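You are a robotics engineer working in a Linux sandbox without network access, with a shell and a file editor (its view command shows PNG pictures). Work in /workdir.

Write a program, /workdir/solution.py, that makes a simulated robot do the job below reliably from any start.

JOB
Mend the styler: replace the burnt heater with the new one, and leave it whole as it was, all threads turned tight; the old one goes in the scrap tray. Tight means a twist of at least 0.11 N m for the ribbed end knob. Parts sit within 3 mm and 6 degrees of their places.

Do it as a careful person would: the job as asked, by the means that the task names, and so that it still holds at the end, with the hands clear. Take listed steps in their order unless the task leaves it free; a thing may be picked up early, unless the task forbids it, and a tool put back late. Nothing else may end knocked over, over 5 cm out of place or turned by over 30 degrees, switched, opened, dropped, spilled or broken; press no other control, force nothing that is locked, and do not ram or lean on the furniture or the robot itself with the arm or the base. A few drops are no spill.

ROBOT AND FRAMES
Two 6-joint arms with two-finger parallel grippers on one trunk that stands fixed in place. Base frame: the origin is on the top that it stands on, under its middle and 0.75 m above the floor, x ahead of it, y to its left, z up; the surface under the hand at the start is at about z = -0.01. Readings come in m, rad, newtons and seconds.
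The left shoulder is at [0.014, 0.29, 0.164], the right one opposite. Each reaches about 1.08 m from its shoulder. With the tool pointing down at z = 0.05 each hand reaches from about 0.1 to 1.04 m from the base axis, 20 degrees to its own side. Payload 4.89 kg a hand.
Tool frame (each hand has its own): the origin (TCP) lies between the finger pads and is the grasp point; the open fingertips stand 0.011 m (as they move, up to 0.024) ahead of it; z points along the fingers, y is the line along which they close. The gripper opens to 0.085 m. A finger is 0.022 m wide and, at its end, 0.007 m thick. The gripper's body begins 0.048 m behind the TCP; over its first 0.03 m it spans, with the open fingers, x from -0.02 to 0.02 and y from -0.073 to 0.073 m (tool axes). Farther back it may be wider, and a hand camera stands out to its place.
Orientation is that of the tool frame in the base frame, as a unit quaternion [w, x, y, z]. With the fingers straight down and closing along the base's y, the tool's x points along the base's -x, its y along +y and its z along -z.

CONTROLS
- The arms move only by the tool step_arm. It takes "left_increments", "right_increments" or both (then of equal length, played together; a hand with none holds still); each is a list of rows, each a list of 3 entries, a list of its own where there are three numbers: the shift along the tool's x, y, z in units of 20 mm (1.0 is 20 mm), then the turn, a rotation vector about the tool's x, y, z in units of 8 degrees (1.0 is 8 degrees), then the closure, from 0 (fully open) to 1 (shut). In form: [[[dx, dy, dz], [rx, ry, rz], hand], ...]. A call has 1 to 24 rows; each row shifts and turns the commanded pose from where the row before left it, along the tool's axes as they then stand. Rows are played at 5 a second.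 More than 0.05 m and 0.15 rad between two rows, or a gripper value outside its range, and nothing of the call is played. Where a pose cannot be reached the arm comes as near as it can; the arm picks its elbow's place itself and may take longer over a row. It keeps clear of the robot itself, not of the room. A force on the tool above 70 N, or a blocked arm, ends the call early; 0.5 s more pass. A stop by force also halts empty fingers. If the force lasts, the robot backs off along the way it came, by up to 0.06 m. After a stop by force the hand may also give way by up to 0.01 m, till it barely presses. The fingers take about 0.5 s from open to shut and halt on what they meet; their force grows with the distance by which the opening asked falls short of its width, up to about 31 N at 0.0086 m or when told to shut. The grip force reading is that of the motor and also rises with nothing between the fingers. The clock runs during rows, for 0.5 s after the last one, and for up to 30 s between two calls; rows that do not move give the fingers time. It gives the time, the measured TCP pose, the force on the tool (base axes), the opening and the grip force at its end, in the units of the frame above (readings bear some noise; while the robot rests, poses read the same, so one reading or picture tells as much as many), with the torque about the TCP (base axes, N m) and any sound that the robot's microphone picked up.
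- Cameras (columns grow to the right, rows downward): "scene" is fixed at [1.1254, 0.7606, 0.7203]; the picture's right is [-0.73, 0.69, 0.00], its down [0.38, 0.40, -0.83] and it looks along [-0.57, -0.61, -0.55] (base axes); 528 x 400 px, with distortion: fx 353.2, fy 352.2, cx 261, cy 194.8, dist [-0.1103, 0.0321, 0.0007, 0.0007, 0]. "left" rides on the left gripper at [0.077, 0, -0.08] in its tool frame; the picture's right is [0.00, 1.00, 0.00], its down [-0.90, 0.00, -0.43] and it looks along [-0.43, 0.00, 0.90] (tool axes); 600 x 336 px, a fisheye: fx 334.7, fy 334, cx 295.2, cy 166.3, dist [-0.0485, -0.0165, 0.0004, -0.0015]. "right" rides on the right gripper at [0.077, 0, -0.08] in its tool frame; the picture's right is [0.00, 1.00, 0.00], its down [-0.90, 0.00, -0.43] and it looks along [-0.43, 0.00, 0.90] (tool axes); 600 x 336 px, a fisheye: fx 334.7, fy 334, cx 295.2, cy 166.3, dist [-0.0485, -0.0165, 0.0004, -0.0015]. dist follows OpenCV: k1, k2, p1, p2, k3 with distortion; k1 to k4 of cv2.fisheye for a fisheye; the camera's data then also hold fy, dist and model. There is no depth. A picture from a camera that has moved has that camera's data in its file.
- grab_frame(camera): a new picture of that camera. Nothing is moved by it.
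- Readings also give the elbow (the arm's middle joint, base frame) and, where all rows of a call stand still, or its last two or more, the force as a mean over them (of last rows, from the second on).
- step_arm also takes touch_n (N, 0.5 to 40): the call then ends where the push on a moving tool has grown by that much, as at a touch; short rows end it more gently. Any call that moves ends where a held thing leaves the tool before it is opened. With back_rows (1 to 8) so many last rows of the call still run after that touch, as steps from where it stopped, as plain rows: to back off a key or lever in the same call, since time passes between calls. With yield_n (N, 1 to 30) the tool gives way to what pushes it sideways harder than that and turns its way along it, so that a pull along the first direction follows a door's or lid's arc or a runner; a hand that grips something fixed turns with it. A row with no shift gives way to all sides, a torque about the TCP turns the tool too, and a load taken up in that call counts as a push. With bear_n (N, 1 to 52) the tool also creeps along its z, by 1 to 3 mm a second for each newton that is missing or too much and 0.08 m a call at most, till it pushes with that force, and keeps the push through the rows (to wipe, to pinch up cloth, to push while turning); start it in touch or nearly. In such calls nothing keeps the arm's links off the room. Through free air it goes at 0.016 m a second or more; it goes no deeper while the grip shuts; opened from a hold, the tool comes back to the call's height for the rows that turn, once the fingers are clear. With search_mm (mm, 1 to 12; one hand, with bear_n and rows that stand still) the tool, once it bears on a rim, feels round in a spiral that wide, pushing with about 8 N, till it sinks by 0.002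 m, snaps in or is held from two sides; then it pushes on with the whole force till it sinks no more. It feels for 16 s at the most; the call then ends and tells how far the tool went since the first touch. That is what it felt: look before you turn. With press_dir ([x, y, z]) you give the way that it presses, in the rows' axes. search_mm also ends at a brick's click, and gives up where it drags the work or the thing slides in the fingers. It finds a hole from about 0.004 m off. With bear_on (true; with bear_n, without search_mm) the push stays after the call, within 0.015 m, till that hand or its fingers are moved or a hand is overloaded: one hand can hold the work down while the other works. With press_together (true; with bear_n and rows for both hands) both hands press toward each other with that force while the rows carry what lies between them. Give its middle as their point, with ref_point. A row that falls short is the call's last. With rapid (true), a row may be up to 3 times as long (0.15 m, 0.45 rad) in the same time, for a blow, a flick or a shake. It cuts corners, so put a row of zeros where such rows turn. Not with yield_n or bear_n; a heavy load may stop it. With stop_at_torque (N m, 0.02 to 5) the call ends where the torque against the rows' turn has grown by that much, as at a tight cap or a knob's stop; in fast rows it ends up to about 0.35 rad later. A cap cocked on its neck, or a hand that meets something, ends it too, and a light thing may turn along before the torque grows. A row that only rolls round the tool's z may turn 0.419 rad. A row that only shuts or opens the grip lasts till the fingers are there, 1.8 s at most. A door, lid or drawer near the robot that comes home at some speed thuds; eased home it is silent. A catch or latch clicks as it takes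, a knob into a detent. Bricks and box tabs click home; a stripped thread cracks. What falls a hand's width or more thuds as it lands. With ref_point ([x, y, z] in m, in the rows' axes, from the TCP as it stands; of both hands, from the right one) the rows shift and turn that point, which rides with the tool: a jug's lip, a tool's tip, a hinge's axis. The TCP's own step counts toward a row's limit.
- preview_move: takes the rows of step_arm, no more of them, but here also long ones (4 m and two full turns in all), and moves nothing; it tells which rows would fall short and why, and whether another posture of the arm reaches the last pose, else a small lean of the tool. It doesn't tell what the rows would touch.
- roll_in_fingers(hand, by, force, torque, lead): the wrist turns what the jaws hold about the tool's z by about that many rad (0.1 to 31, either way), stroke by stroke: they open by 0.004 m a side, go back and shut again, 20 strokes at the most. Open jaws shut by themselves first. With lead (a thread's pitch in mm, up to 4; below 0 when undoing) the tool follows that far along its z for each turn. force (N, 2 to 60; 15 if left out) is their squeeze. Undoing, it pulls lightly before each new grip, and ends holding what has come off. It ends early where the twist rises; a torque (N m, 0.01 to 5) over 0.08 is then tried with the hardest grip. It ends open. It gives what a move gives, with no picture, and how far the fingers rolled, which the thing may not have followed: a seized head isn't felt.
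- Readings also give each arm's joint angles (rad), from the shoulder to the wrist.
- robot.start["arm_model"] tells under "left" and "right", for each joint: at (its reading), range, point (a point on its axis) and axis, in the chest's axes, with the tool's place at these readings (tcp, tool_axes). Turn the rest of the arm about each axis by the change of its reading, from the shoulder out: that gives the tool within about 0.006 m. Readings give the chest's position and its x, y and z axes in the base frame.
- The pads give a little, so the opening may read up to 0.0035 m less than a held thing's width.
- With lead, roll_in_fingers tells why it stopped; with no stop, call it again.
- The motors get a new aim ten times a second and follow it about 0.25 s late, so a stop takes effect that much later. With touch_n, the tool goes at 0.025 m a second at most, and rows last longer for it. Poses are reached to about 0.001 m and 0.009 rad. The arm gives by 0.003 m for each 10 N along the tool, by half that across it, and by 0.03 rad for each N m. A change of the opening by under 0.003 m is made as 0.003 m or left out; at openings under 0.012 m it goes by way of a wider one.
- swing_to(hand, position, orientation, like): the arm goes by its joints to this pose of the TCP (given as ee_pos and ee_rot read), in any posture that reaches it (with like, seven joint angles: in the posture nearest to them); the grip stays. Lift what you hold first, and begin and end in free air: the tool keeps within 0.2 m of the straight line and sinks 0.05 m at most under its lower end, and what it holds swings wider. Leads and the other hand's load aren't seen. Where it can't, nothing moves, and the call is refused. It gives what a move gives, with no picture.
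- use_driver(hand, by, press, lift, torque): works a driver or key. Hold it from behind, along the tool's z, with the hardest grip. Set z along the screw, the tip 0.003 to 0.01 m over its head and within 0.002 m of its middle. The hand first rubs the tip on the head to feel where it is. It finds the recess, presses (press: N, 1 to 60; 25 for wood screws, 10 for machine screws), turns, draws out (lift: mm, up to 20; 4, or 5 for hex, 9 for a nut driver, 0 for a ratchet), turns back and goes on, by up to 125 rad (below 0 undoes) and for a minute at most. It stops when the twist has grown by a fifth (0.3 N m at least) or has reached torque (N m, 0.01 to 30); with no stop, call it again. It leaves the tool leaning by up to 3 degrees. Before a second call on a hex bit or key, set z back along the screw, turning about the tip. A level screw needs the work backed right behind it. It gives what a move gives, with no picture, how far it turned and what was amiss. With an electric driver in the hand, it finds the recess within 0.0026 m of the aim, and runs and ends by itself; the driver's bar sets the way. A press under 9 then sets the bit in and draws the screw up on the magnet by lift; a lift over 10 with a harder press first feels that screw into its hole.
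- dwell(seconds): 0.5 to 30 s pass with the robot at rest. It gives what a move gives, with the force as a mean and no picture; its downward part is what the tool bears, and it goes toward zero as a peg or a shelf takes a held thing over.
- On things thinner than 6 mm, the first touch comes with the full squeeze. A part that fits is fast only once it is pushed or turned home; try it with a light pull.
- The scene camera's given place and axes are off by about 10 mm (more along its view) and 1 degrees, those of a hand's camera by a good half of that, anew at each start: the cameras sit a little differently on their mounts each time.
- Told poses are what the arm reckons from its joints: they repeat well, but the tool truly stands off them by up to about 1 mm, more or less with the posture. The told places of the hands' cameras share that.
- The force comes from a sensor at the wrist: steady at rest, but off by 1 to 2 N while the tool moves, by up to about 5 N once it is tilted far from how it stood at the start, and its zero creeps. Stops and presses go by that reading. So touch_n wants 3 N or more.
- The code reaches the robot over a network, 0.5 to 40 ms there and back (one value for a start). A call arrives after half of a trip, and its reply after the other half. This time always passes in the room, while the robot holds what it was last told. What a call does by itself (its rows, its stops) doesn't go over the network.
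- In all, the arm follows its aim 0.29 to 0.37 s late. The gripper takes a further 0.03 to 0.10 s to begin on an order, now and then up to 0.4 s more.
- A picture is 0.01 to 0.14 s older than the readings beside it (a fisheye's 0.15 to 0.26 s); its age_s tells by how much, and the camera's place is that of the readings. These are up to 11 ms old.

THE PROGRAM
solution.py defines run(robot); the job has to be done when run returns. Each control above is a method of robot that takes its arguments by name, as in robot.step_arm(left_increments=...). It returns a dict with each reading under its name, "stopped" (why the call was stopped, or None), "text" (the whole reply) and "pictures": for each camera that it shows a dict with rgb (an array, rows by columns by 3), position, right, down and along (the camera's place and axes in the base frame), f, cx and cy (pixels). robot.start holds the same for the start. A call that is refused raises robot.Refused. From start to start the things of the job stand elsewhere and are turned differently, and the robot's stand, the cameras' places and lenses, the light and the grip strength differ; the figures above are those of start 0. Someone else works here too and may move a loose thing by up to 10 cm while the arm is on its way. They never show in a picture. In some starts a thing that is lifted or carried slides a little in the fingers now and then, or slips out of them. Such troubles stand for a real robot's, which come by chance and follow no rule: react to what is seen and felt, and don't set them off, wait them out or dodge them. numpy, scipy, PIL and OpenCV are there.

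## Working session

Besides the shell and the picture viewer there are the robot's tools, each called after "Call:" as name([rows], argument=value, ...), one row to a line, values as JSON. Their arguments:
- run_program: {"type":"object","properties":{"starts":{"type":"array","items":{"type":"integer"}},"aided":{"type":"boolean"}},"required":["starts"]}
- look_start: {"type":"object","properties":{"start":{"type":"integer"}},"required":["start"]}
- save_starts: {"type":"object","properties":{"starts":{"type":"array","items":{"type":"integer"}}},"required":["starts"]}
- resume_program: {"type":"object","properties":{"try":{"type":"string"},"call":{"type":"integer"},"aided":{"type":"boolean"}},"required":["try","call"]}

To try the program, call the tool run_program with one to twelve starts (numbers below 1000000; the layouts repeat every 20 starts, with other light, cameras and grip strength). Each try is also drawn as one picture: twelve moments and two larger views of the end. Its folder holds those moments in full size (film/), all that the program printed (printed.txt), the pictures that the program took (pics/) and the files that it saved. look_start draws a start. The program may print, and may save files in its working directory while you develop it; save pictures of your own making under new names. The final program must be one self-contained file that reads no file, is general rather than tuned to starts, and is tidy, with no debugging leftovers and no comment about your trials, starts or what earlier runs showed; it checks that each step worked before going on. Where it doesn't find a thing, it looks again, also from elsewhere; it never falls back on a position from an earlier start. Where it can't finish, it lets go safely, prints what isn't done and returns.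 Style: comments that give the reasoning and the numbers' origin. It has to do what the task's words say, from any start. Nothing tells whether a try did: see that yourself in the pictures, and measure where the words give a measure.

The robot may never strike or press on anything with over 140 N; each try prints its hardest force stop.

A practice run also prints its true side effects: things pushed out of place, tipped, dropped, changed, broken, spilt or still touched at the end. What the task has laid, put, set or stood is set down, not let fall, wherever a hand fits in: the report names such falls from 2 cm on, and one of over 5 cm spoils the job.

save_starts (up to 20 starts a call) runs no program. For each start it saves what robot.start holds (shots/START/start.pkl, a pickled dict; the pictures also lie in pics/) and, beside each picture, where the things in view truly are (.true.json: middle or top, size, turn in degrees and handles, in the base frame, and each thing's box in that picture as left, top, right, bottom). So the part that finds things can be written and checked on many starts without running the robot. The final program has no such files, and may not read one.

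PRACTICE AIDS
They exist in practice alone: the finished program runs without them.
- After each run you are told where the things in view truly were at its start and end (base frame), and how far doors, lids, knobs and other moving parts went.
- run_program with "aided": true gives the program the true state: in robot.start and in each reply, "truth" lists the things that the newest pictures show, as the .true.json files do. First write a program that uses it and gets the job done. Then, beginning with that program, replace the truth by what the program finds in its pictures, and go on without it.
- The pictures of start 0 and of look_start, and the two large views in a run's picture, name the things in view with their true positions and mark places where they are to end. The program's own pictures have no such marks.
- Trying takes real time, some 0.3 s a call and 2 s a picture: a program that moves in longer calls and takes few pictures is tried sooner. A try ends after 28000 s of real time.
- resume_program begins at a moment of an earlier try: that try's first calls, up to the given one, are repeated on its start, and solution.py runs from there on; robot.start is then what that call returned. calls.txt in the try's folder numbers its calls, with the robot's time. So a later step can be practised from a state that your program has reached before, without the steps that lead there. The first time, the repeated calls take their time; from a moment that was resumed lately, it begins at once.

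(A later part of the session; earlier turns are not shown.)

View /tmp/s214.png

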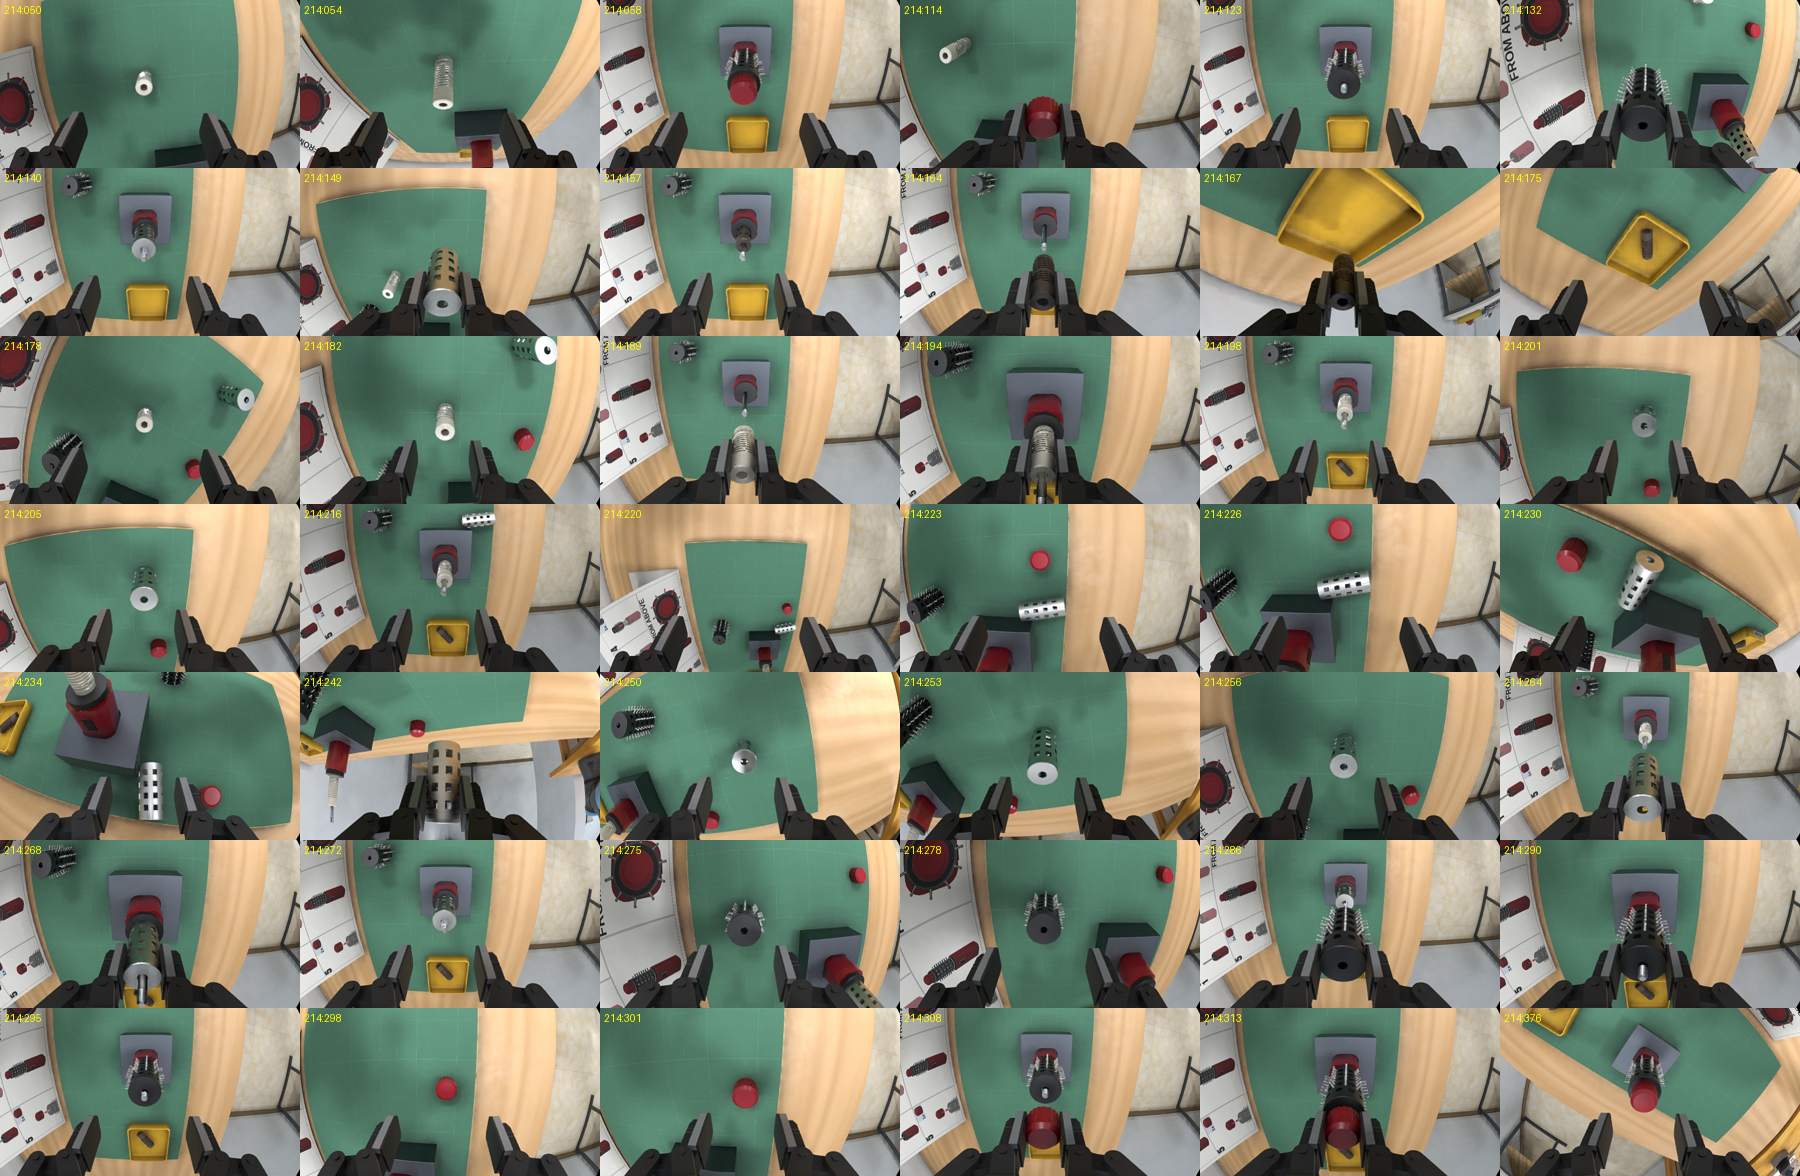

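View /tmp/s218.png

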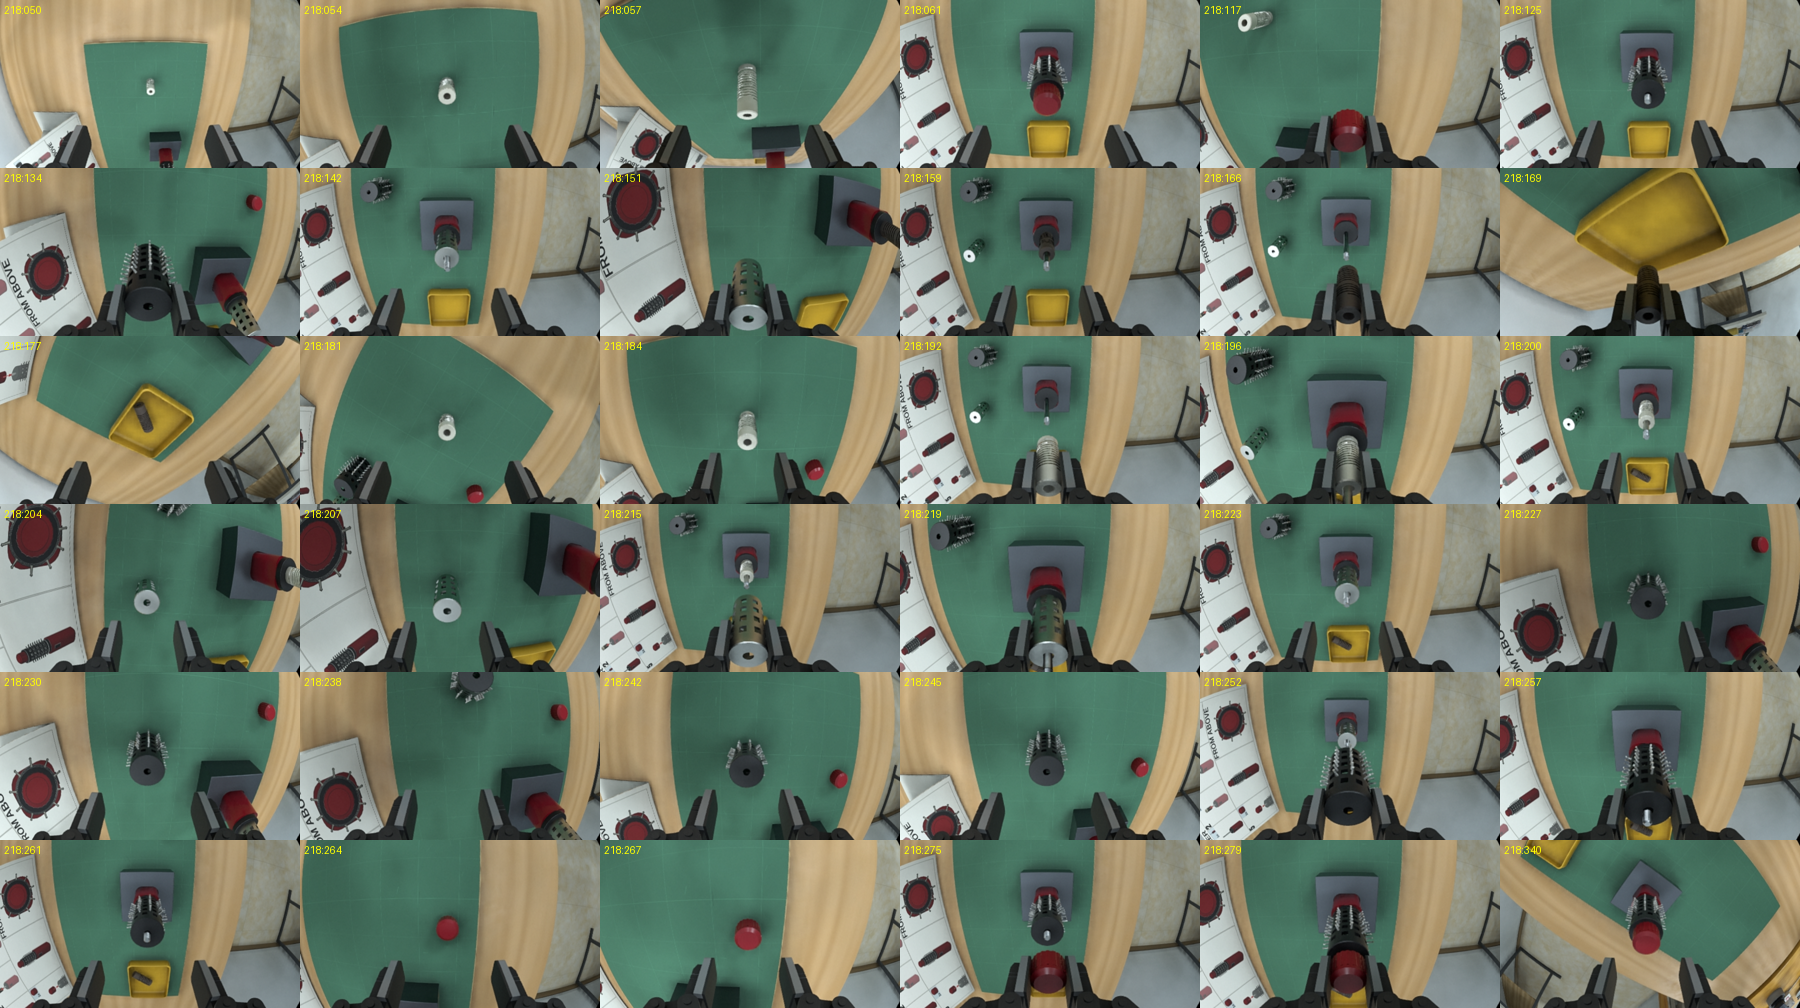

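View /tmp/s219.png

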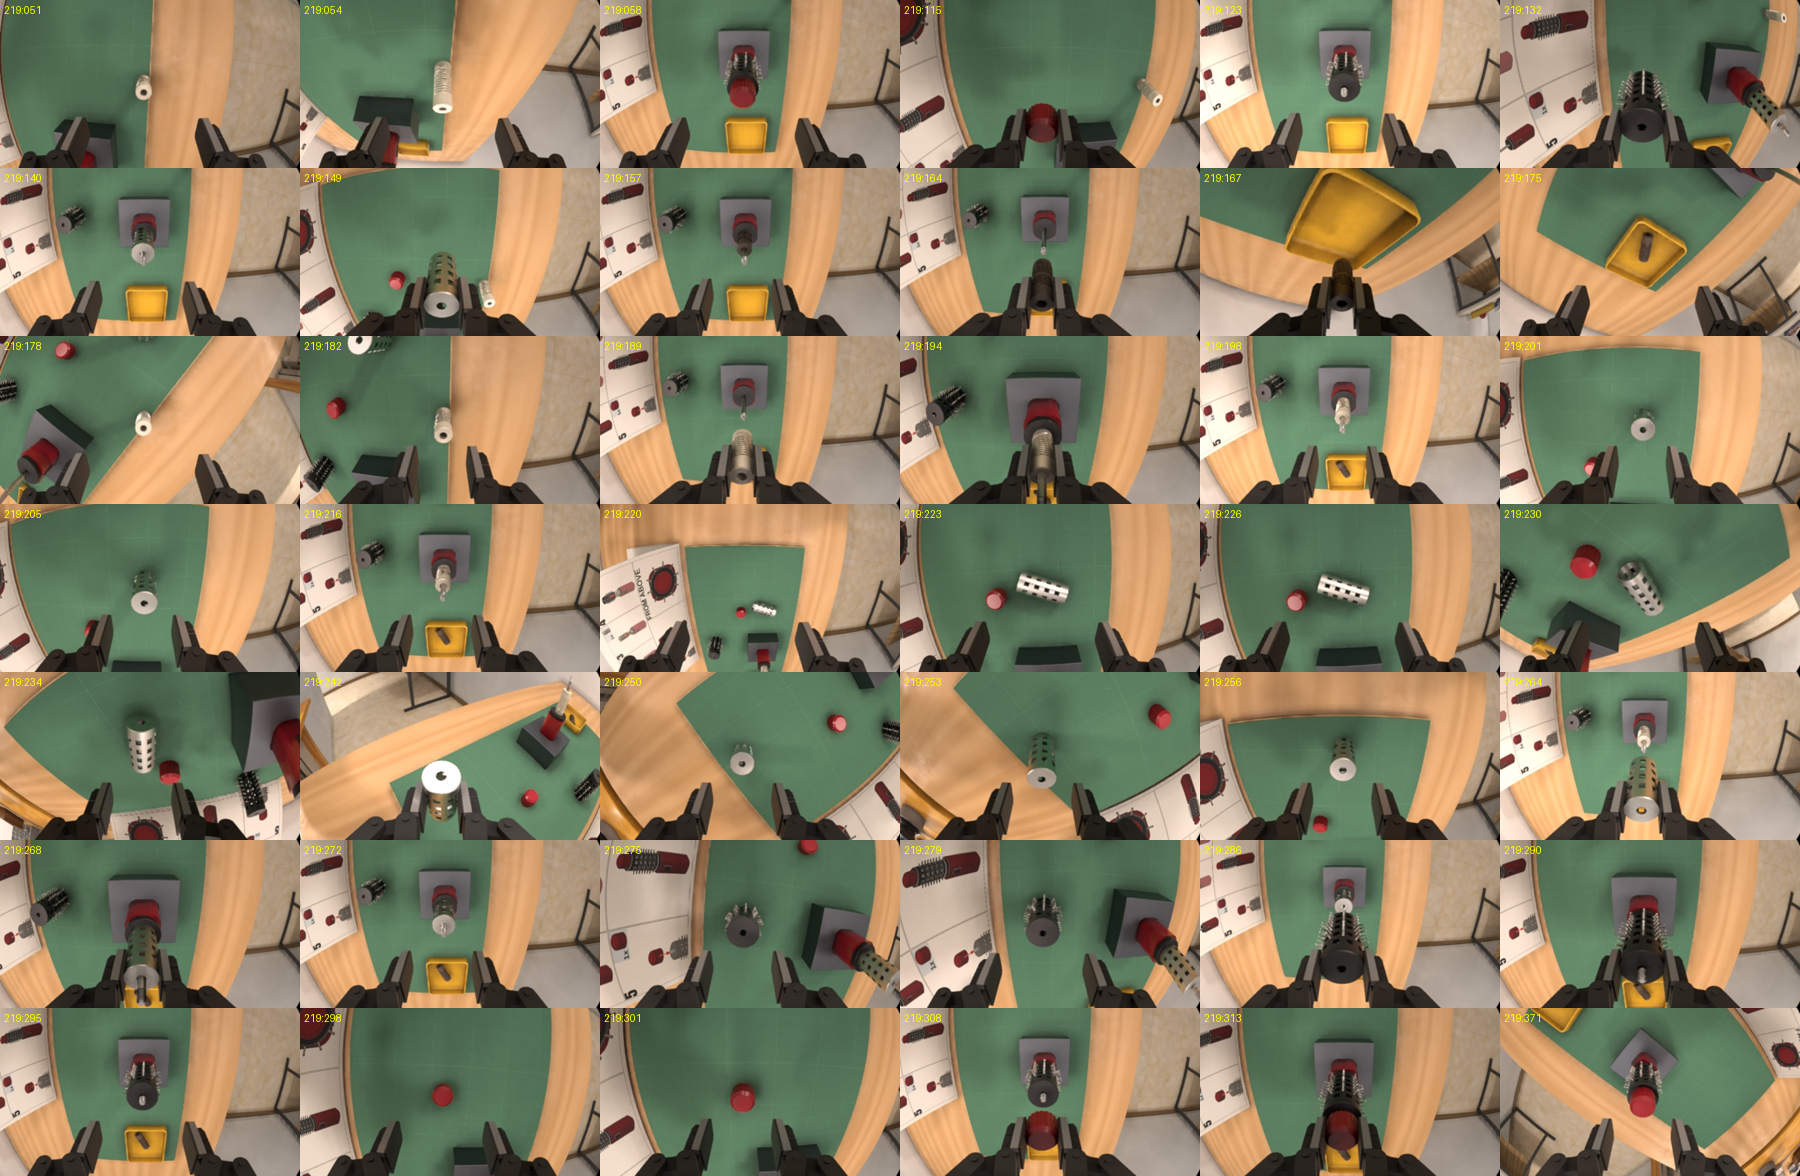

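```bash
cd /workdir && cmp solution.py dev/final_022.py && cat > solution.py <<'E'
import numpy as np
def show(tag, r):
    print(tag, {k[6:]: np.round(v, 4).tolist() for k, v in r.items() if k.startswith('right_') and 'joint' not in k and 'elbow' not in k}, r.get('stopped'))
def run(robot):
    show('start', robot.start)
    r = robot.grab_frame(camera='right')
    for t in r.get('truth', []):
        if 'heater' in t['name']: print(t)
    show('dwell', robot.dwell(seconds=0.5))
    r = robot.grab_frame(camera='right')
    for t in r.get('truth', []):
        if 'heater' in t['name']: print(t)
E
```

```text
(no output)
```

Call:
resume_program(try="023_start221", call=51, aided=true)

```text
start 221: the program ran to its end; ended at 68 s after 3 calls; force stops 0; side effects: hb heater is still touched; picture: runs/024_start221/film.png
truly, at the start (base frame, m): new heater middle [0.604, 0.117, -0.001], turned 180.0 degrees; heat shield middle [0.747, -0.005, 0.133], turned -180.0 degrees; bristle barrel middle [0.747, -0.005, 0.138], turned -180.0 degrees; ribbed end knob middle [0.747, -0.005, 0.184], turned -180.0 degrees; scrap tray top [0.972, 0.0, 0.006], turned -180.0 degrees
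truly, at the end (base frame, m): new heater middle [0.605, 0.116, -0.001], turned 180.0 degrees; heat shield middle [0.747, -0.005, 0.133], turned -180.0 degrees; bristle barrel middle [0.747, -0.005, 0.138], turned -180.0 degrees; ribbed end knob middle [0.747, -0.005, 0.184], turned -180.0 degrees; scrap tray top [0.972, 0.0, 0.006], turned -180.0 degrees; styler handle middle [0.747, -0.005, 0.096], turned -180.0 degrees; green work board middle [0.747, -0.06, 0.019], turned -180.0 degrees; scrap tray middle [0.972, 0.0, 0.015], turned -180.0 degrees
start {'ee_pos': [0.605, 0.1276, 0.0174], 'ee_rot': [0.154, 0.691, 0.69, -0.154], 'contact_force': [0.7, 0.8, 0.7], 'mean force': [0.66, 0.73, 0.79], 'ft_torque': [-0.03, 0.15, -0.09], 'width': 0.0181, 'grip_force': 28.4} None
{'name': 'new heater', 'centre': [0.605, 0.116, -0.001], 'size': [0.018, 0.017, 0.052], 'yaw': 180.0, 'tilt': 90, 'foot_top_z': [-0.013, 0.011]}
dwell {'ee_pos': [0.605, 0.1276, 0.0174], 'ee_rot': [0.154, 0.691, 0.69, -0.154], 'contact_force': [0.7, 0.7, 0.9], 'mean force': [0.8, 0.72, 0.73], 'ft_torque': [-0.01, 0.14, -0.1], 'width': 0.0181, 'grip_force': 28.9} None
{'name': 'new heater', 'centre': [0.605, 0.116, -0.001], 'size': [0.018, 0.017, 0.052], 'yaw': 180.0, 'tilt': 90, 'foot_top_z': [-0.013, 0.011]}
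```

Call:
resume_program(try="023_start221", call=52, aided=true)

```text
start 221: the program ran to its end; ended at 70 s after 3 calls; force stops 0; side effects: hb heater is still touched; picture: runs/025_start221/film.png
truly, at the start (base frame, m): new heater middle [0.604, 0.117, -0.001], turned 180.0 degrees; heat shield middle [0.747, -0.005, 0.133], turned -180.0 degrees; bristle barrel middle [0.747, -0.005, 0.138], turned -180.0 degrees; ribbed end knob middle [0.747, -0.005, 0.184], turned -180.0 degrees; scrap tray top [0.972, 0.0, 0.006], turned -180.0 degrees
truly, at the end (base frame, m): new heater middle [0.605, 0.116, 0.039], turned 180.0 degrees; heat shield middle [0.747, -0.005, 0.133], turned -180.0 degrees; bristle barrel middle [0.747, -0.005, 0.138], turned -180.0 degrees; ribbed end knob middle [0.747, -0.005, 0.184], turned -180.0 degrees; scrap tray top [0.972, 0.0, 0.006], turned -180.0 degrees; styler handle middle [0.747, -0.005, 0.096], turned -180.0 degrees; green work board middle [0.747, -0.06, 0.019], turned -180.0 degrees; scrap tray middle [0.972, 0.0, 0.015], turned -180.0 degrees
start {'ee_pos': [0.6048, 0.1276, 0.0577], 'ee_rot': [0.154, 0.691, 0.69, -0.154], 'contact_force': [1.0, 1.1, -0.1], 'ft_torque': [-0.14, 0.19, -0.11], 'width': 0.0181, 'grip_force': 28.8} None
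{'name': 'new heater', 'centre': [0.605, 0.116, 0.039], 'size': [0.018, 0.017, 0.052], 'yaw': 180.0, 'tilt': 90, 'foot_top_z': [0.027, 0.051]}
dwell {'ee_pos': [0.6048, 0.1277, 0.0578], 'ee_rot': [0.154, 0.691, 0.69, -0.154], 'contact_force': [0.8, 1.2, -0.1], 'mean force': [0.86, 1.24, -0.07], 'ft_torque': [-0.15, 0.17, -0.09], 'width': 0.0181, 'grip_force': 28.9} None
{'name': 'new heater', 'centre': [0.605, 0.116, 0.039], 'size': [0.018, 0.017, 0.052], 'yaw': 180.0, 'tilt': 90, 'foot_top_z': [0.027, 0.051]}
```

Call:
resume_program(try="023_start221", call=70, aided=true)

```text
start 221: the program ran to its end; ended at 97 s after 3 calls; force stops 0; side effects: hb heater is still touched; picture: runs/026_start221/film.png
truly, at the start (base frame, m): new heater middle [0.604, 0.117, -0.001], turned 180.0 degrees; heat shield middle [0.747, -0.005, 0.133], turned -180.0 degrees; bristle barrel middle [0.747, -0.005, 0.138], turned -180.0 degrees; ribbed end knob middle [0.747, -0.005, 0.184], turned -180.0 degrees; scrap tray top [0.972, 0.0, 0.006], turned -180.0 degrees
truly, at the end (base frame, m): new heater middle [0.601, 0.126, -0.001], turned 178.0 degrees; bristle barrel middle [0.747, -0.005, 0.138], turned -180.0 degrees; ribbed end knob middle [0.747, -0.005, 0.184], turned -180.0 degrees; scrap tray top [0.972, 0.0, 0.006], turned -180.0 degrees; styler handle middle [0.747, -0.005, 0.096], turned -180.0 degrees; green work board middle [0.747, -0.06, 0.019], turned -180.0 degrees; scrap tray middle [0.972, 0.0, 0.015], turned -180.0 degrees
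start {'ee_pos': [0.5893, 0.1276, 0.0324], 'ee_rot': [0.157, 0.67, 0.711, -0.148], 'contact_force': [0.4, 2.3, 3.8], 'mean force': [0.44, 1.91, 3.36], 'ft_torque': [-0.03, 0.14, -0.12], 'width': 0.0059, 'grip_force': 0.1} None
{'name': 'new heater', 'centre': [0.601, 0.126, -0.001], 'size': [0.018, 0.017, 0.052], 'yaw': 178.0, 'tilt': 90, 'foot_top_z': [-0.012, 0.01]}
dwell {'ee_pos': [0.5893, 0.1276, 0.0324], 'ee_rot': [0.157, 0.67, 0.711, -0.148], 'contact_force': [0.3, 2.3, 3.8], 'mean force': [0.32, 2.26, 3.82], 'ft_torque': [-0.03, 0.14, -0.11], 'width': 0.0059, 'grip_force': 0.0} None
{'name': 'new heater', 'centre': [0.601, 0.126, -0.001], 'size': [0.018, 0.017, 0.052], 'yaw': 178.0, 'tilt': 90, 'foot_top_z': [-0.012, 0.01]}
```

Call:
resume_program(try="023_start221", call=52, aided=false)

```text
start 221: the program ran to its end; ended at 70 s after 3 calls; force stops 0; side effects: hb heater is still touched; picture: runs/027_start221/film.png
truly, at the start (base frame, m): new heater middle [0.604, 0.117, -0.001], turned 180.0 degrees; heat shield middle [0.747, -0.005, 0.133], turned -180.0 degrees; bristle barrel middle [0.747, -0.005, 0.138], turned -180.0 degrees; ribbed end knob middle [0.747, -0.005, 0.184], turned -180.0 degrees; scrap tray top [0.972, 0.0, 0.006], turned -180.0 degrees
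truly, at the end (base frame, m): new heater middle [0.605, 0.116, 0.039], turned 180.0 degrees; heat shield middle [0.747, -0.005, 0.133], turned -180.0 degrees; bristle barrel middle [0.747, -0.005, 0.138], turned -180.0 degrees; ribbed end knob middle [0.747, -0.005, 0.184], turned -180.0 degrees; scrap tray top [0.972, 0.0, 0.006], turned -180.0 degrees; styler handle middle [0.747, -0.005, 0.096], turned -180.0 degrees; green work board middle [0.747, -0.06, 0.019], turned -180.0 degrees; scrap tray middle [0.972, 0.0, 0.015], turned -180.0 degrees
start {'ee_pos': [0.6048, 0.1276, 0.0577], 'ee_rot': [0.154, 0.691, 0.69, -0.154], 'contact_force': [1.0, 1.1, -0.1], 'ft_torque': [-0.14, 0.19, -0.11], 'width': 0.0181, 'grip_force': 28.8} None
dwell {'ee_pos': [0.6048, 0.1277, 0.0578], 'ee_rot': [0.154, 0.691, 0.69, -0.154], 'contact_force': [0.8, 1.2, -0.1], 'mean force': [0.86, 1.24, -0.07], 'ft_torque': [-0.15, 0.17, -0.09], 'width': 0.0181, 'grip_force': 28.9} None
```

```bash
cd /workdir && sed -n 44,58p runs/022_start201/calls.txt; tail -22 runs/023_start221/calls.txt; echo; tail -22 runs/023_start283/calls.txt
```

```text
44 57.7 s dwell
45 57.7 s grab_frame
46 62.4 s step_arm
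47 63.4 s dwell
48 63.5 s grab_frame
49 65.1 s step_arm
50 68.2 s step_arm
51 69.3 s step_arm
52 70.6 s step_arm
53 71.7 s step_arm
54 73.2 s step_arm
55 74.5 s step_arm
56 78.4 s step_arm
57 79.5 s dwell
58 79.5 s grab_frame
355 568.1 s step_arm
356 569.2 s step_arm
357 572.5 s step_arm
358 573.3 s step_arm
359 574.4 s step_arm
360 576.4 s step_arm
361 577.2 s step_arm
362 578.1 s step_arm
363 579.0 s step_arm
364 579.9 s step_arm
365 580.8 s step_arm
366 581.6 s step_arm
367 582.5 s step_arm
368 583.4 s step_arm
369 584.3 s step_arm
370 585.4 s step_arm
371 586.5 s step_arm
372 587.5 s dwell
373 587.5 s grab_frame
374 588.7 s step_arm
375 589.8 s step_arm
376 593.9 s step_arm

264 412.6 s step_arm
265 413.4 s step_arm
266 414.6 s step_arm
267 416.4 s step_arm
268 417.2 s step_arm
269 418.0 s step_arm
270 418.9 s step_arm
271 419.7 s step_arm
272 420.5 s step_arm
273 421.3 s step_arm
274 422.1 s step_arm
275 422.9 s step_arm
276 423.7 s step_arm
277 424.5 s step_arm
278 425.3 s step_arm
279 426.4 s step_arm
280 427.4 s step_arm
281 428.4 s dwell
282 428.4 s grab_frame
283 429.5 s step_arm
284 430.5 s step_arm
285 434.5 s step_arm
```

```bash
cd /workdir && tail -9 runs/023_start224/calls.txt && cat > solution.py <<'E'
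import numpy as np
def yaws(robot):
    r = robot.grab_frame(camera='scene')
    return {t['name'][-6:]: t['yaw'] for t in r.get('truth', []) if 'knob' in t['name'] or 'handle' in t['name']}
def run(robot):
    print('start', robot.start['right_ft_torque'], robot.start['right_width'], yaws(robot))
    c = 1 - (0.0258 - 0.012) / 0.085
    r = robot.step_arm(right_increments=[[[0, 0, 0], [0, 0, 0], c]])
    print('grip', r['right_ft_torque'][2], r['right_width'])
    for k in range(10):
        r = robot.step_arm(right_increments=[[[0, 0, 0], [0, 0, 0.02 / np.radians(8)], c]])
        print(f'{np.degrees(0.02 * (k + 1)):.1f} deg', r['right_ft_torque'][2], yaws(robot))
        if r['right_ft_torque'][2] > 0.15: break
E
```

```text
275 438.4 s step_arm
276 439.3 s step_arm
277 440.4 s step_arm
278 441.6 s step_arm
279 442.6 s dwell
280 442.6 s grab_frame
281 443.8 s step_arm
282 444.9 s step_arm
283 449.1 s step_arm
```

Call:
resume_program(try="023_start283", call=279, aided=true)

```text
start 283: the program ran to its end; ended at 430 s after 8 calls; force stops 0; side effects: hb tip is still touched; picture: runs/028_start283/film.png
truly, at the start (base frame, m): new heater middle [0.717, -0.082, 0.028], turned 129.0 degrees; heat shield middle [0.747, -0.005, 0.133], turned 180.0 degrees; bristle barrel middle [0.747, -0.005, 0.138], turned 180.0 degrees; ribbed end knob middle [0.747, -0.005, 0.184], turned 180.0 degrees; scrap tray top [0.972, 0.0, 0.006], turned 180.0 degrees; styler leaflet middle [0.701, -0.362, 0.123], turned -175.0 degrees; styler handle middle [0.747, -0.005, 0.096], turned 180.0 degrees; green work board middle [0.747, -0.06, 0.019], turned 180.0 degrees
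truly, at the end (base frame, m): new heater middle [0.747, -0.005, 0.129], turned -169.0 degrees; heat shield middle [0.747, -0.004, 0.133], turned 175.0 degrees; bristle barrel middle [0.747, -0.005, 0.138], turned 174.0 degrees; ribbed end knob middle [0.747, -0.005, 0.184], turned 91.0 degrees; burnt heater middle [0.96, -0.013, 0.015], turned -46.0 degrees; scrap tray top [0.972, 0.0, 0.006], turned 180.0 degrees; styler handle middle [0.747, -0.005, 0.096], turned 176.0 degrees; green work board middle [0.747, -0.06, 0.019], turned 180.0 degrees; scrap tray middle [0.972, 0.0, 0.015], turned 180.0 degrees; styler leaflet middle [0.701, -0.362, 0.123], turned -175.0 degrees
start [0.12, 0.04, -0.01] 0.0483 {'d knob': 94.0, 'handle': 179.0}
grip -0.01 0.0252
1.1 deg 0.02 {'d knob': 93.0, 'handle': 178.0}
2.3 deg 0.02 {'d knob': 92.0, 'handle': 177.0}
3.4 deg 0.2 {'d knob': 91.0, 'handle': 176.0}
```

```bash
cd /workdir && cp dev/final_022.py solution.py && cmp solution.py runs/023_start283/solution.py && echo restored
```

```text
restored
```

Call:
run_program(starts=[301,322,345,367,388,409,430,451,474,495,517,539], aided=false)

```text
start 301: the program ran to its end; ended at 467 s after 307 calls; force stops 0; side effects: none; picture: runs/029_start301/film.png
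truly, at the start (base frame, m): new heater middle [0.604, 0.117, -0.001], turned 180.0 degrees; bristle barrel middle [0.747, -0.005, 0.138], turned -180.0 degrees; ribbed end knob middle [0.747, -0.005, 0.184], turned -180.0 degrees; scrap tray top [0.972, 0.0, 0.006], turned -180.0 degrees; styler leaflet middle [0.663, -0.355, 0.123], turned -176.0 degrees; styler handle middle [0.747, -0.005, 0.096], turned -180.0 degrees; green work board middle [0.747, -0.06, 0.019], turned -180.0 degrees
truly, at the end (base frame, m): new heater middle [0.747, -0.005, 0.129], turned -175.0 degrees; bristle barrel middle [0.747, -0.005, 0.138], turned -176.0 degrees; ribbed end knob middle [0.747, -0.005, 0.184], turned 97.0 degrees; burnt heater middle [0.96, -0.013, 0.015], turned -46.0 degrees; scrap tray top [0.972, 0.0, 0.006], turned -180.0 degrees; styler handle middle [0.747, -0.005, 0.096], turned 179.0 degrees; green work board middle [0.747, -0.06, 0.019], turned 180.0 degrees; styler leaflet middle [0.663, -0.355, 0.123], turned -176.0 degrees
The styler is mended.

start 322: the program ran to its end; ended at 437 s after 284 calls; force stops 0; side effects: none; picture: runs/029_start322/film.png
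truly, at the start (base frame, m): new heater middle [0.579, 0.031, 0.028], turned -146.0 degrees; bristle barrel middle [0.747, -0.005, 0.138], turned -180.0 degrees; ribbed end knob middle [0.747, -0.005, 0.184], turned -180.0 degrees; scrap tray top [0.972, 0.0, 0.006], turned -180.0 degrees; styler handle middle [0.747, -0.005, 0.096], turned -180.0 degrees
truly, at the end (base frame, m): new heater middle [0.747, -0.005, 0.129], turned -150.0 degrees; bristle barrel middle [0.747, -0.004, 0.138], turned 179.0 degrees; ribbed end knob middle [0.747, -0.005, 0.184], turned 95.0 degrees; burnt heater middle [0.956, -0.011, 0.015], turned -61.0 degrees; scrap tray top [0.972, 0.0, 0.006], turned 180.0 degrees; styler handle middle [0.747, -0.005, 0.096], turned 179.0 degrees; green work board middle [0.747, -0.06, 0.019], turned 180.0 degrees
The styler is mended.

start 345: the program ran to its end; ended at 452 s after 284 calls; force stops 0; side effects: none; picture: runs/029_start345/film.png
truly, at the start (base frame, m): new heater middle [0.736, 0.076, 0.028], turned -78.0 degrees; bristle barrel middle [0.747, -0.005, 0.138], turned -180.0 degrees; ribbed end knob middle [0.747, -0.005, 0.184], turned -180.0 degrees; scrap tray top [0.972, 0.0, 0.006], turned -180.0 degrees
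truly, at the end (base frame, m): new heater middle [0.748, -0.005, 0.129], turned -138.0 degrees; bristle barrel middle [0.747, -0.005, 0.138], turned 179.0 degrees; ribbed end knob middle [0.747, -0.005, 0.184], turned 101.0 degrees; burnt heater middle [0.956, -0.009, 0.015], turned -40.0 degrees; scrap tray top [0.972, 0.0, 0.006], turned 180.0 degrees; styler handle middle [0.747, -0.005, 0.096], turned 179.0 degrees; green work board middle [0.747, -0.06, 0.019], turned 180.0 degrees
The styler is mended.

start 367: the program ran to its end; ended at 430 s after 283 calls; force stops 0; side effects: none; picture: runs/029_start367/film.png
truly, at the start (base frame, m): new heater middle [0.559, -0.072, 0.028], turned -178.0 degrees; bristle barrel middle [0.747, -0.005, 0.138], turned 180.0 degrees; ribbed end knob middle [0.747, -0.005, 0.184], turned 180.0 degrees; scrap tray top [0.972, 0.0, 0.006], turned 180.0 degrees; styler leaflet middle [0.716, -0.369, 0.123], turned -176.0 degrees; styler handle middle [0.747, -0.005, 0.096], turned 180.0 degrees
truly, at the end (base frame, m): new heater middle [0.747, -0.005, 0.129], turned 177.0 degrees; bristle barrel middle [0.747, -0.006, 0.138], turned -178.0 degrees; ribbed end knob middle [0.747, -0.005, 0.184], turned 91.0 degrees; burnt heater middle [0.963, -0.015, 0.015], turned -33.0 degrees; scrap tray top [0.972, 0.0, 0.006], turned 180.0 degrees; styler handle middle [0.747, -0.005, 0.096], turned 179.0 degrees; green work board middle [0.747, -0.06, 0.019], turned 180.0 degrees; styler leaflet middle [0.716, -0.369, 0.123], turned -176.0 degrees
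The styler is mended.

start 388: the program ran to its end; ended at 443 s after 283 calls; force stops 0; side effects: none; picture: runs/029_start388/film.png
truly, at the start (base frame, m): new heater middle [0.547, 0.007, 0.028], turned 2.0 degrees; bristle barrel middle [0.747, -0.005, 0.138], turned -180.0 degrees; ribbed end knob middle [0.747, -0.005, 0.184], turned -180.0 degrees; scrap tray top [0.972, 0.0, 0.006], turned -180.0 degrees
truly, at the end (base frame, m): new heater middle [0.747, -0.005, 0.129], turned -3.0 degrees; bristle barrel middle [0.747, -0.005, 0.138], turned -179.0 degrees; ribbed end knob middle [0.747, -0.005, 0.184], turned 95.0 degrees; burnt heater middle [0.961, -0.013, 0.015], turned -46.0 degrees; scrap tray top [0.972, 0.0, 0.006], turned 180.0 degrees; styler handle middle [0.747, -0.005, 0.096], turned 179.0 degrees; green work board middle [0.747, -0.06, 0.019], turned 180.0 degrees; styler leaflet middle [0.697, -0.368, 0.123], turned -173.0 degrees
The styler is mended.

start 409: the program ran to its end; ended at 438 s after 282 calls; force stops 0; side effects: none; picture: runs/029_start409/film.png
truly, at the start (base frame, m): new heater middle [0.646, -0.07, 0.028], turned -99.0 degrees; heat shield middle [0.747, -0.005, 0.133], turned 180.0 degrees; bristle barrel middle [0.747, -0.005, 0.138], turned -180.0 degrees; ribbed end knob middle [0.747, -0.005, 0.184], turned -180.0 degrees; scrap tray top [0.972, 0.0, 0.006], turned -180.0 degrees
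truly, at the end (base frame, m): new heater middle [0.747, -0.005, 0.129], turned -105.0 degrees; bristle barrel middle [0.746, -0.005, 0.138], turned 178.0 degrees; ribbed end knob middle [0.747, -0.005, 0.184], turned 102.0 degrees; burnt heater middle [0.963, -0.017, 0.015], turned -39.0 degrees; scrap tray top [0.972, 0.0, 0.006], turned 180.0 degrees; styler handle middle [0.747, -0.005, 0.096], turned 179.0 degrees; green work board middle [0.747, -0.06, 0.019], turned 180.0 degrees
The styler is mended.

start 430: the program ran to its end; ended at 457 s after 292 calls; force stops 0; side effects: none; picture: runs/029_start430/film.png
truly, at the start (base frame, m): new heater middle [0.622, -0.054, 0.028], turned 153.0 degrees; heat shield middle [0.747, -0.005, 0.133], turned 180.0 degrees; bristle barrel middle [0.747, -0.005, 0.138], turned 180.0 degrees; ribbed end knob middle [0.747, -0.005, 0.184], turned 180.0 degrees; scrap tray top [0.972, 0.0, 0.006], turned 180.0 degrees; styler leaflet middle [0.804, -0.339, 0.123], turned -180.0 degrees; styler handle middle [0.747, -0.005, 0.096], turned 180.0 degrees; green work board middle [0.747, -0.06, 0.019], turned 180.0 degrees
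truly, at the end (base frame, m): new heater middle [0.747, -0.005, 0.129], turned 142.0 degrees; bristle barrel middle [0.747, -0.005, 0.138], turned -180.0 degrees; ribbed end knob middle [0.747, -0.005, 0.184], turned 100.0 degrees; burnt heater middle [0.96, -0.011, 0.015], turned -52.0 degrees; scrap tray top [0.972, 0.0, 0.006], turned 180.0 degrees; styler handle middle [0.747, -0.005, 0.096], turned 179.0 degrees; green work board middle [0.747, -0.06, 0.019], turned 180.0 degrees
Trying again: the end knob is no longer there.
The styler is mended.

start 451: the program ran to its end; ended at 422 s after 285 calls; force stops 0; side effects: none; picture: runs/029_start451/film.png
truly, at the start (base frame, m): new heater middle [0.639, 0.018, 0.028], turned 52.0 degrees; heat shield middle [0.747, -0.005, 0.133], turned 180.0 degrees; bristle barrel middle [0.747, -0.005, 0.138], turned 180.0 degrees; ribbed end knob middle [0.747, -0.005, 0.184], turned 180.0 degrees; scrap tray top [0.972, 0.0, 0.006], turned 180.0 degrees; styler leaflet middle [0.769, -0.37, 0.123], turned 175.0 degrees; styler handle middle [0.747, -0.005, 0.096], turned 180.0 degrees
truly, at the end (base frame, m): new heater middle [0.747, -0.005, 0.129], turned 29.0 degrees; bristle barrel middle [0.747, -0.005, 0.138], turned 179.0 degrees; ribbed end knob middle [0.747, -0.005, 0.184], turned 94.0 degrees; burnt heater middle [0.96, -0.016, 0.015], turned -41.0 degrees; scrap tray top [0.972, 0.0, 0.006], turned 180.0 degrees; styler handle middle [0.747, -0.005, 0.096], turned 179.0 degrees; green work board middle [0.747, -0.06, 0.019], turned 180.0 degrees
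The styler is mended.

start 474: the program ran to its end; ended at 421 s after 282 calls; force stops 0; side effects: none; picture: runs/029_start474/film.png
truly, at the start (base frame, m): new heater middle [0.58, -0.054, 0.028], turned 117.0 degrees; bristle barrel middle [0.747, -0.005, 0.138], turned 180.0 degrees; ribbed end knob middle [0.747, -0.005, 0.184], turned 180.0 degrees; scrap tray top [0.972, 0.0, 0.006], turned 180.0 degrees
truly, at the end (base frame, m): new heater middle [0.747, -0.005, 0.129], turned 110.0 degrees; bristle barrel middle [0.746, -0.005, 0.138], turned 178.0 degrees; ribbed end knob middle [0.747, -0.005, 0.184], turned 96.0 degrees; burnt heater middle [0.956, -0.01, 0.015], turned -56.0 degrees; scrap tray top [0.972, 0.0, 0.006], turned 180.0 degrees; styler handle middle [0.747, -0.005, 0.096], turned 178.0 degrees; green work board middle [0.747, -0.06, 0.019], turned 180.0 degrees; styler leaflet middle [0.72, -0.329, 0.123], turned -179.0 degrees
The styler is mended.

start 495: the program ran to its end; ended at 454 s after 297 calls; force stops 0; side effects: none; picture: runs/029_start495/film.png
truly, at the start (base frame, m): new heater middle [0.793, -0.078, 0.028], turned -17.0 degrees; heat shield middle [0.747, -0.005, 0.133], turned 180.0 degrees; bristle barrel middle [0.747, -0.005, 0.138], turned 180.0 degrees; ribbed end knob middle [0.747, -0.005, 0.184], turned 180.0 degrees; scrap tray top [0.972, 0.0, 0.006], turned 180.0 degrees; styler leaflet middle [0.814, -0.363, 0.123], turned -170.0 degrees
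truly, at the end (base frame, m): new heater middle [0.747, -0.005, 0.129], turned -100.0 degrees; bristle barrel middle [0.746, -0.005, 0.138], turned 179.0 degrees; ribbed end knob middle [0.747, -0.005, 0.184], turned 50.0 degrees; burnt heater middle [0.959, -0.019, 0.015], turned -40.0 degrees; scrap tray top [0.972, 0.0, 0.006], turned 180.0 degrees; styler handle middle [0.747, -0.005, 0.096], turned 179.0 degrees; green work board middle [0.747, -0.06, 0.019], turned 180.0 degrees
Trying again: the end knob is no longer there.
The styler is mended.

start 517: the program ran to its end; ended at 441 s after 283 calls; force stops 0; side effects: none; picture: runs/029_start517/film.png
truly, at the start (base frame, m): new heater middle [0.631, -0.083, 0.028], turned 175.0 degrees; bristle barrel middle [0.747, -0.005, 0.138], turned -180.0 degrees; ribbed end knob middle [0.747, -0.005, 0.184], turned -180.0 degrees; scrap tray top [0.972, 0.0, 0.006], turned -180.0 degrees; styler handle middle [0.747, -0.005, 0.096], turned -180.0 degrees
truly, at the end (base frame, m): new heater middle [0.747, -0.004, 0.129], turned 170.0 degrees; bristle barrel middle [0.747, -0.005, 0.138], turned 180.0 degrees; ribbed end knob middle [0.747, -0.005, 0.184], turned 96.0 degrees; burnt heater middle [0.957, -0.008, 0.015], turned -55.0 degrees; scrap tray top [0.972, 0.0, 0.006], turned 180.0 degrees; styler handle middle [0.747, -0.005, 0.096], turned 179.0 degrees; green work board middle [0.747, -0.06, 0.019], turned 180.0 degrees
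The styler is mended.

start 539: the program ran to its end; ended at 442 s after 283 calls; force stops 0; side effects: none; picture: runs/029_start539/film.png
truly, at the start (base frame, m): new heater middle [0.632, 0.081, 0.028], turned 3.0 degrees; bristle barrel middle [0.747, -0.005, 0.138], turned 180.0 degrees; ribbed end knob middle [0.747, -0.005, 0.184], turned 180.0 degrees; scrap tray top [0.972, 0.0, 0.006], turned 180.0 degrees; styler leaflet middle [0.637, -0.325, 0.123], turned 179.0 degrees; styler handle middle [0.747, -0.005, 0.096], turned 180.0 degrees
truly, at the end (base frame, m): new heater middle [0.747, -0.005, 0.129], turned -1.0 degrees; bristle barrel middle [0.747, -0.005, 0.138], turned 179.0 degrees; ribbed end knob middle [0.747, -0.005, 0.184], turned 95.0 degrees; burnt heater middle [0.962, -0.005, 0.015], turned -65.0 degrees; scrap tray top [0.972, 0.0, 0.006], turned 180.0 degrees; styler handle middle [0.747, -0.005, 0.096], turned 179.0 degrees; styler leaflet middle [0.637, -0.325, 0.123], turned 179.0 degrees; green work board middle [0.747, -0.06, 0.019], turned 180.0 degrees
The styler is mended.
```

View /workdir/runs/029_start495/film.png

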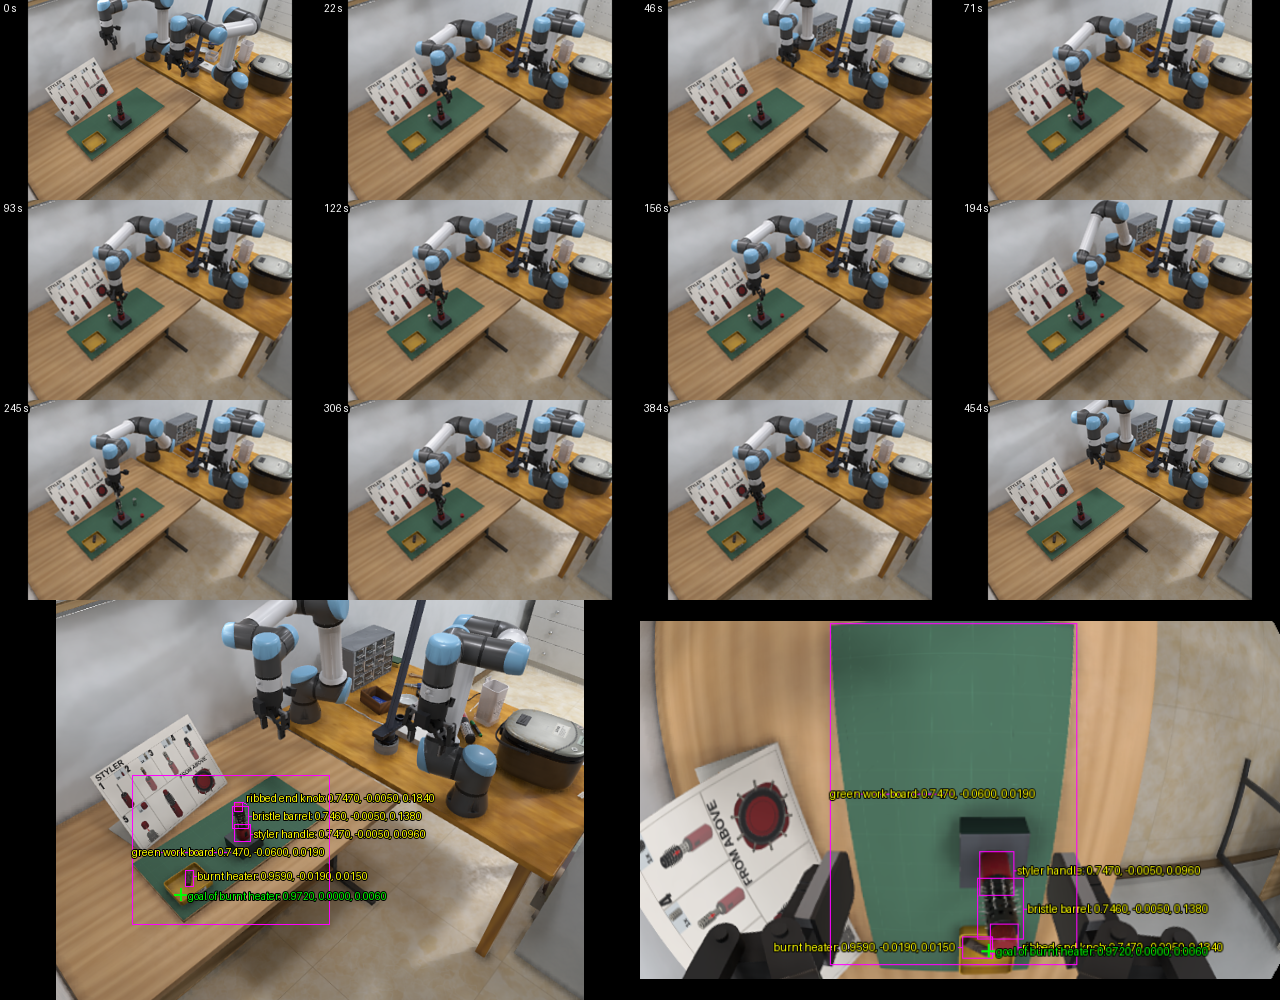

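```bash
cd /workdir && cmp solution.py runs/029_start539/solution.py && echo same && grep -c "" solution.py && grep -H "Trying again" runs/02[239]_start*/printed.txt | sed 's/printed.txt//' && grep -l "The styler is mended" runs/02[239]_start*/printed.txt | wc -l
```

```text
same
1437
runs/022_start201/:Trying again: the part has left the fingers.
runs/022_start203/:Trying again: the end knob is no longer there.
runs/022_start206/:Trying again: the part has left the fingers.
runs/023_start214/:Trying again: the part has left the fingers.
runs/023_start217/:Trying again: the part has left the fingers.
runs/023_start218/:Trying again: the fingers did not meet the bristle barrel.
runs/023_start219/:Trying again: the part has left the fingers.
runs/023_start221/:Trying again: the part has left the fingers.
runs/023_start221/:Trying again: the part has left the fingers.
runs/029_start430/:Trying again: the end knob is no longer there.
runs/029_start495/:Trying again: the end knob is no longer there.
36
```

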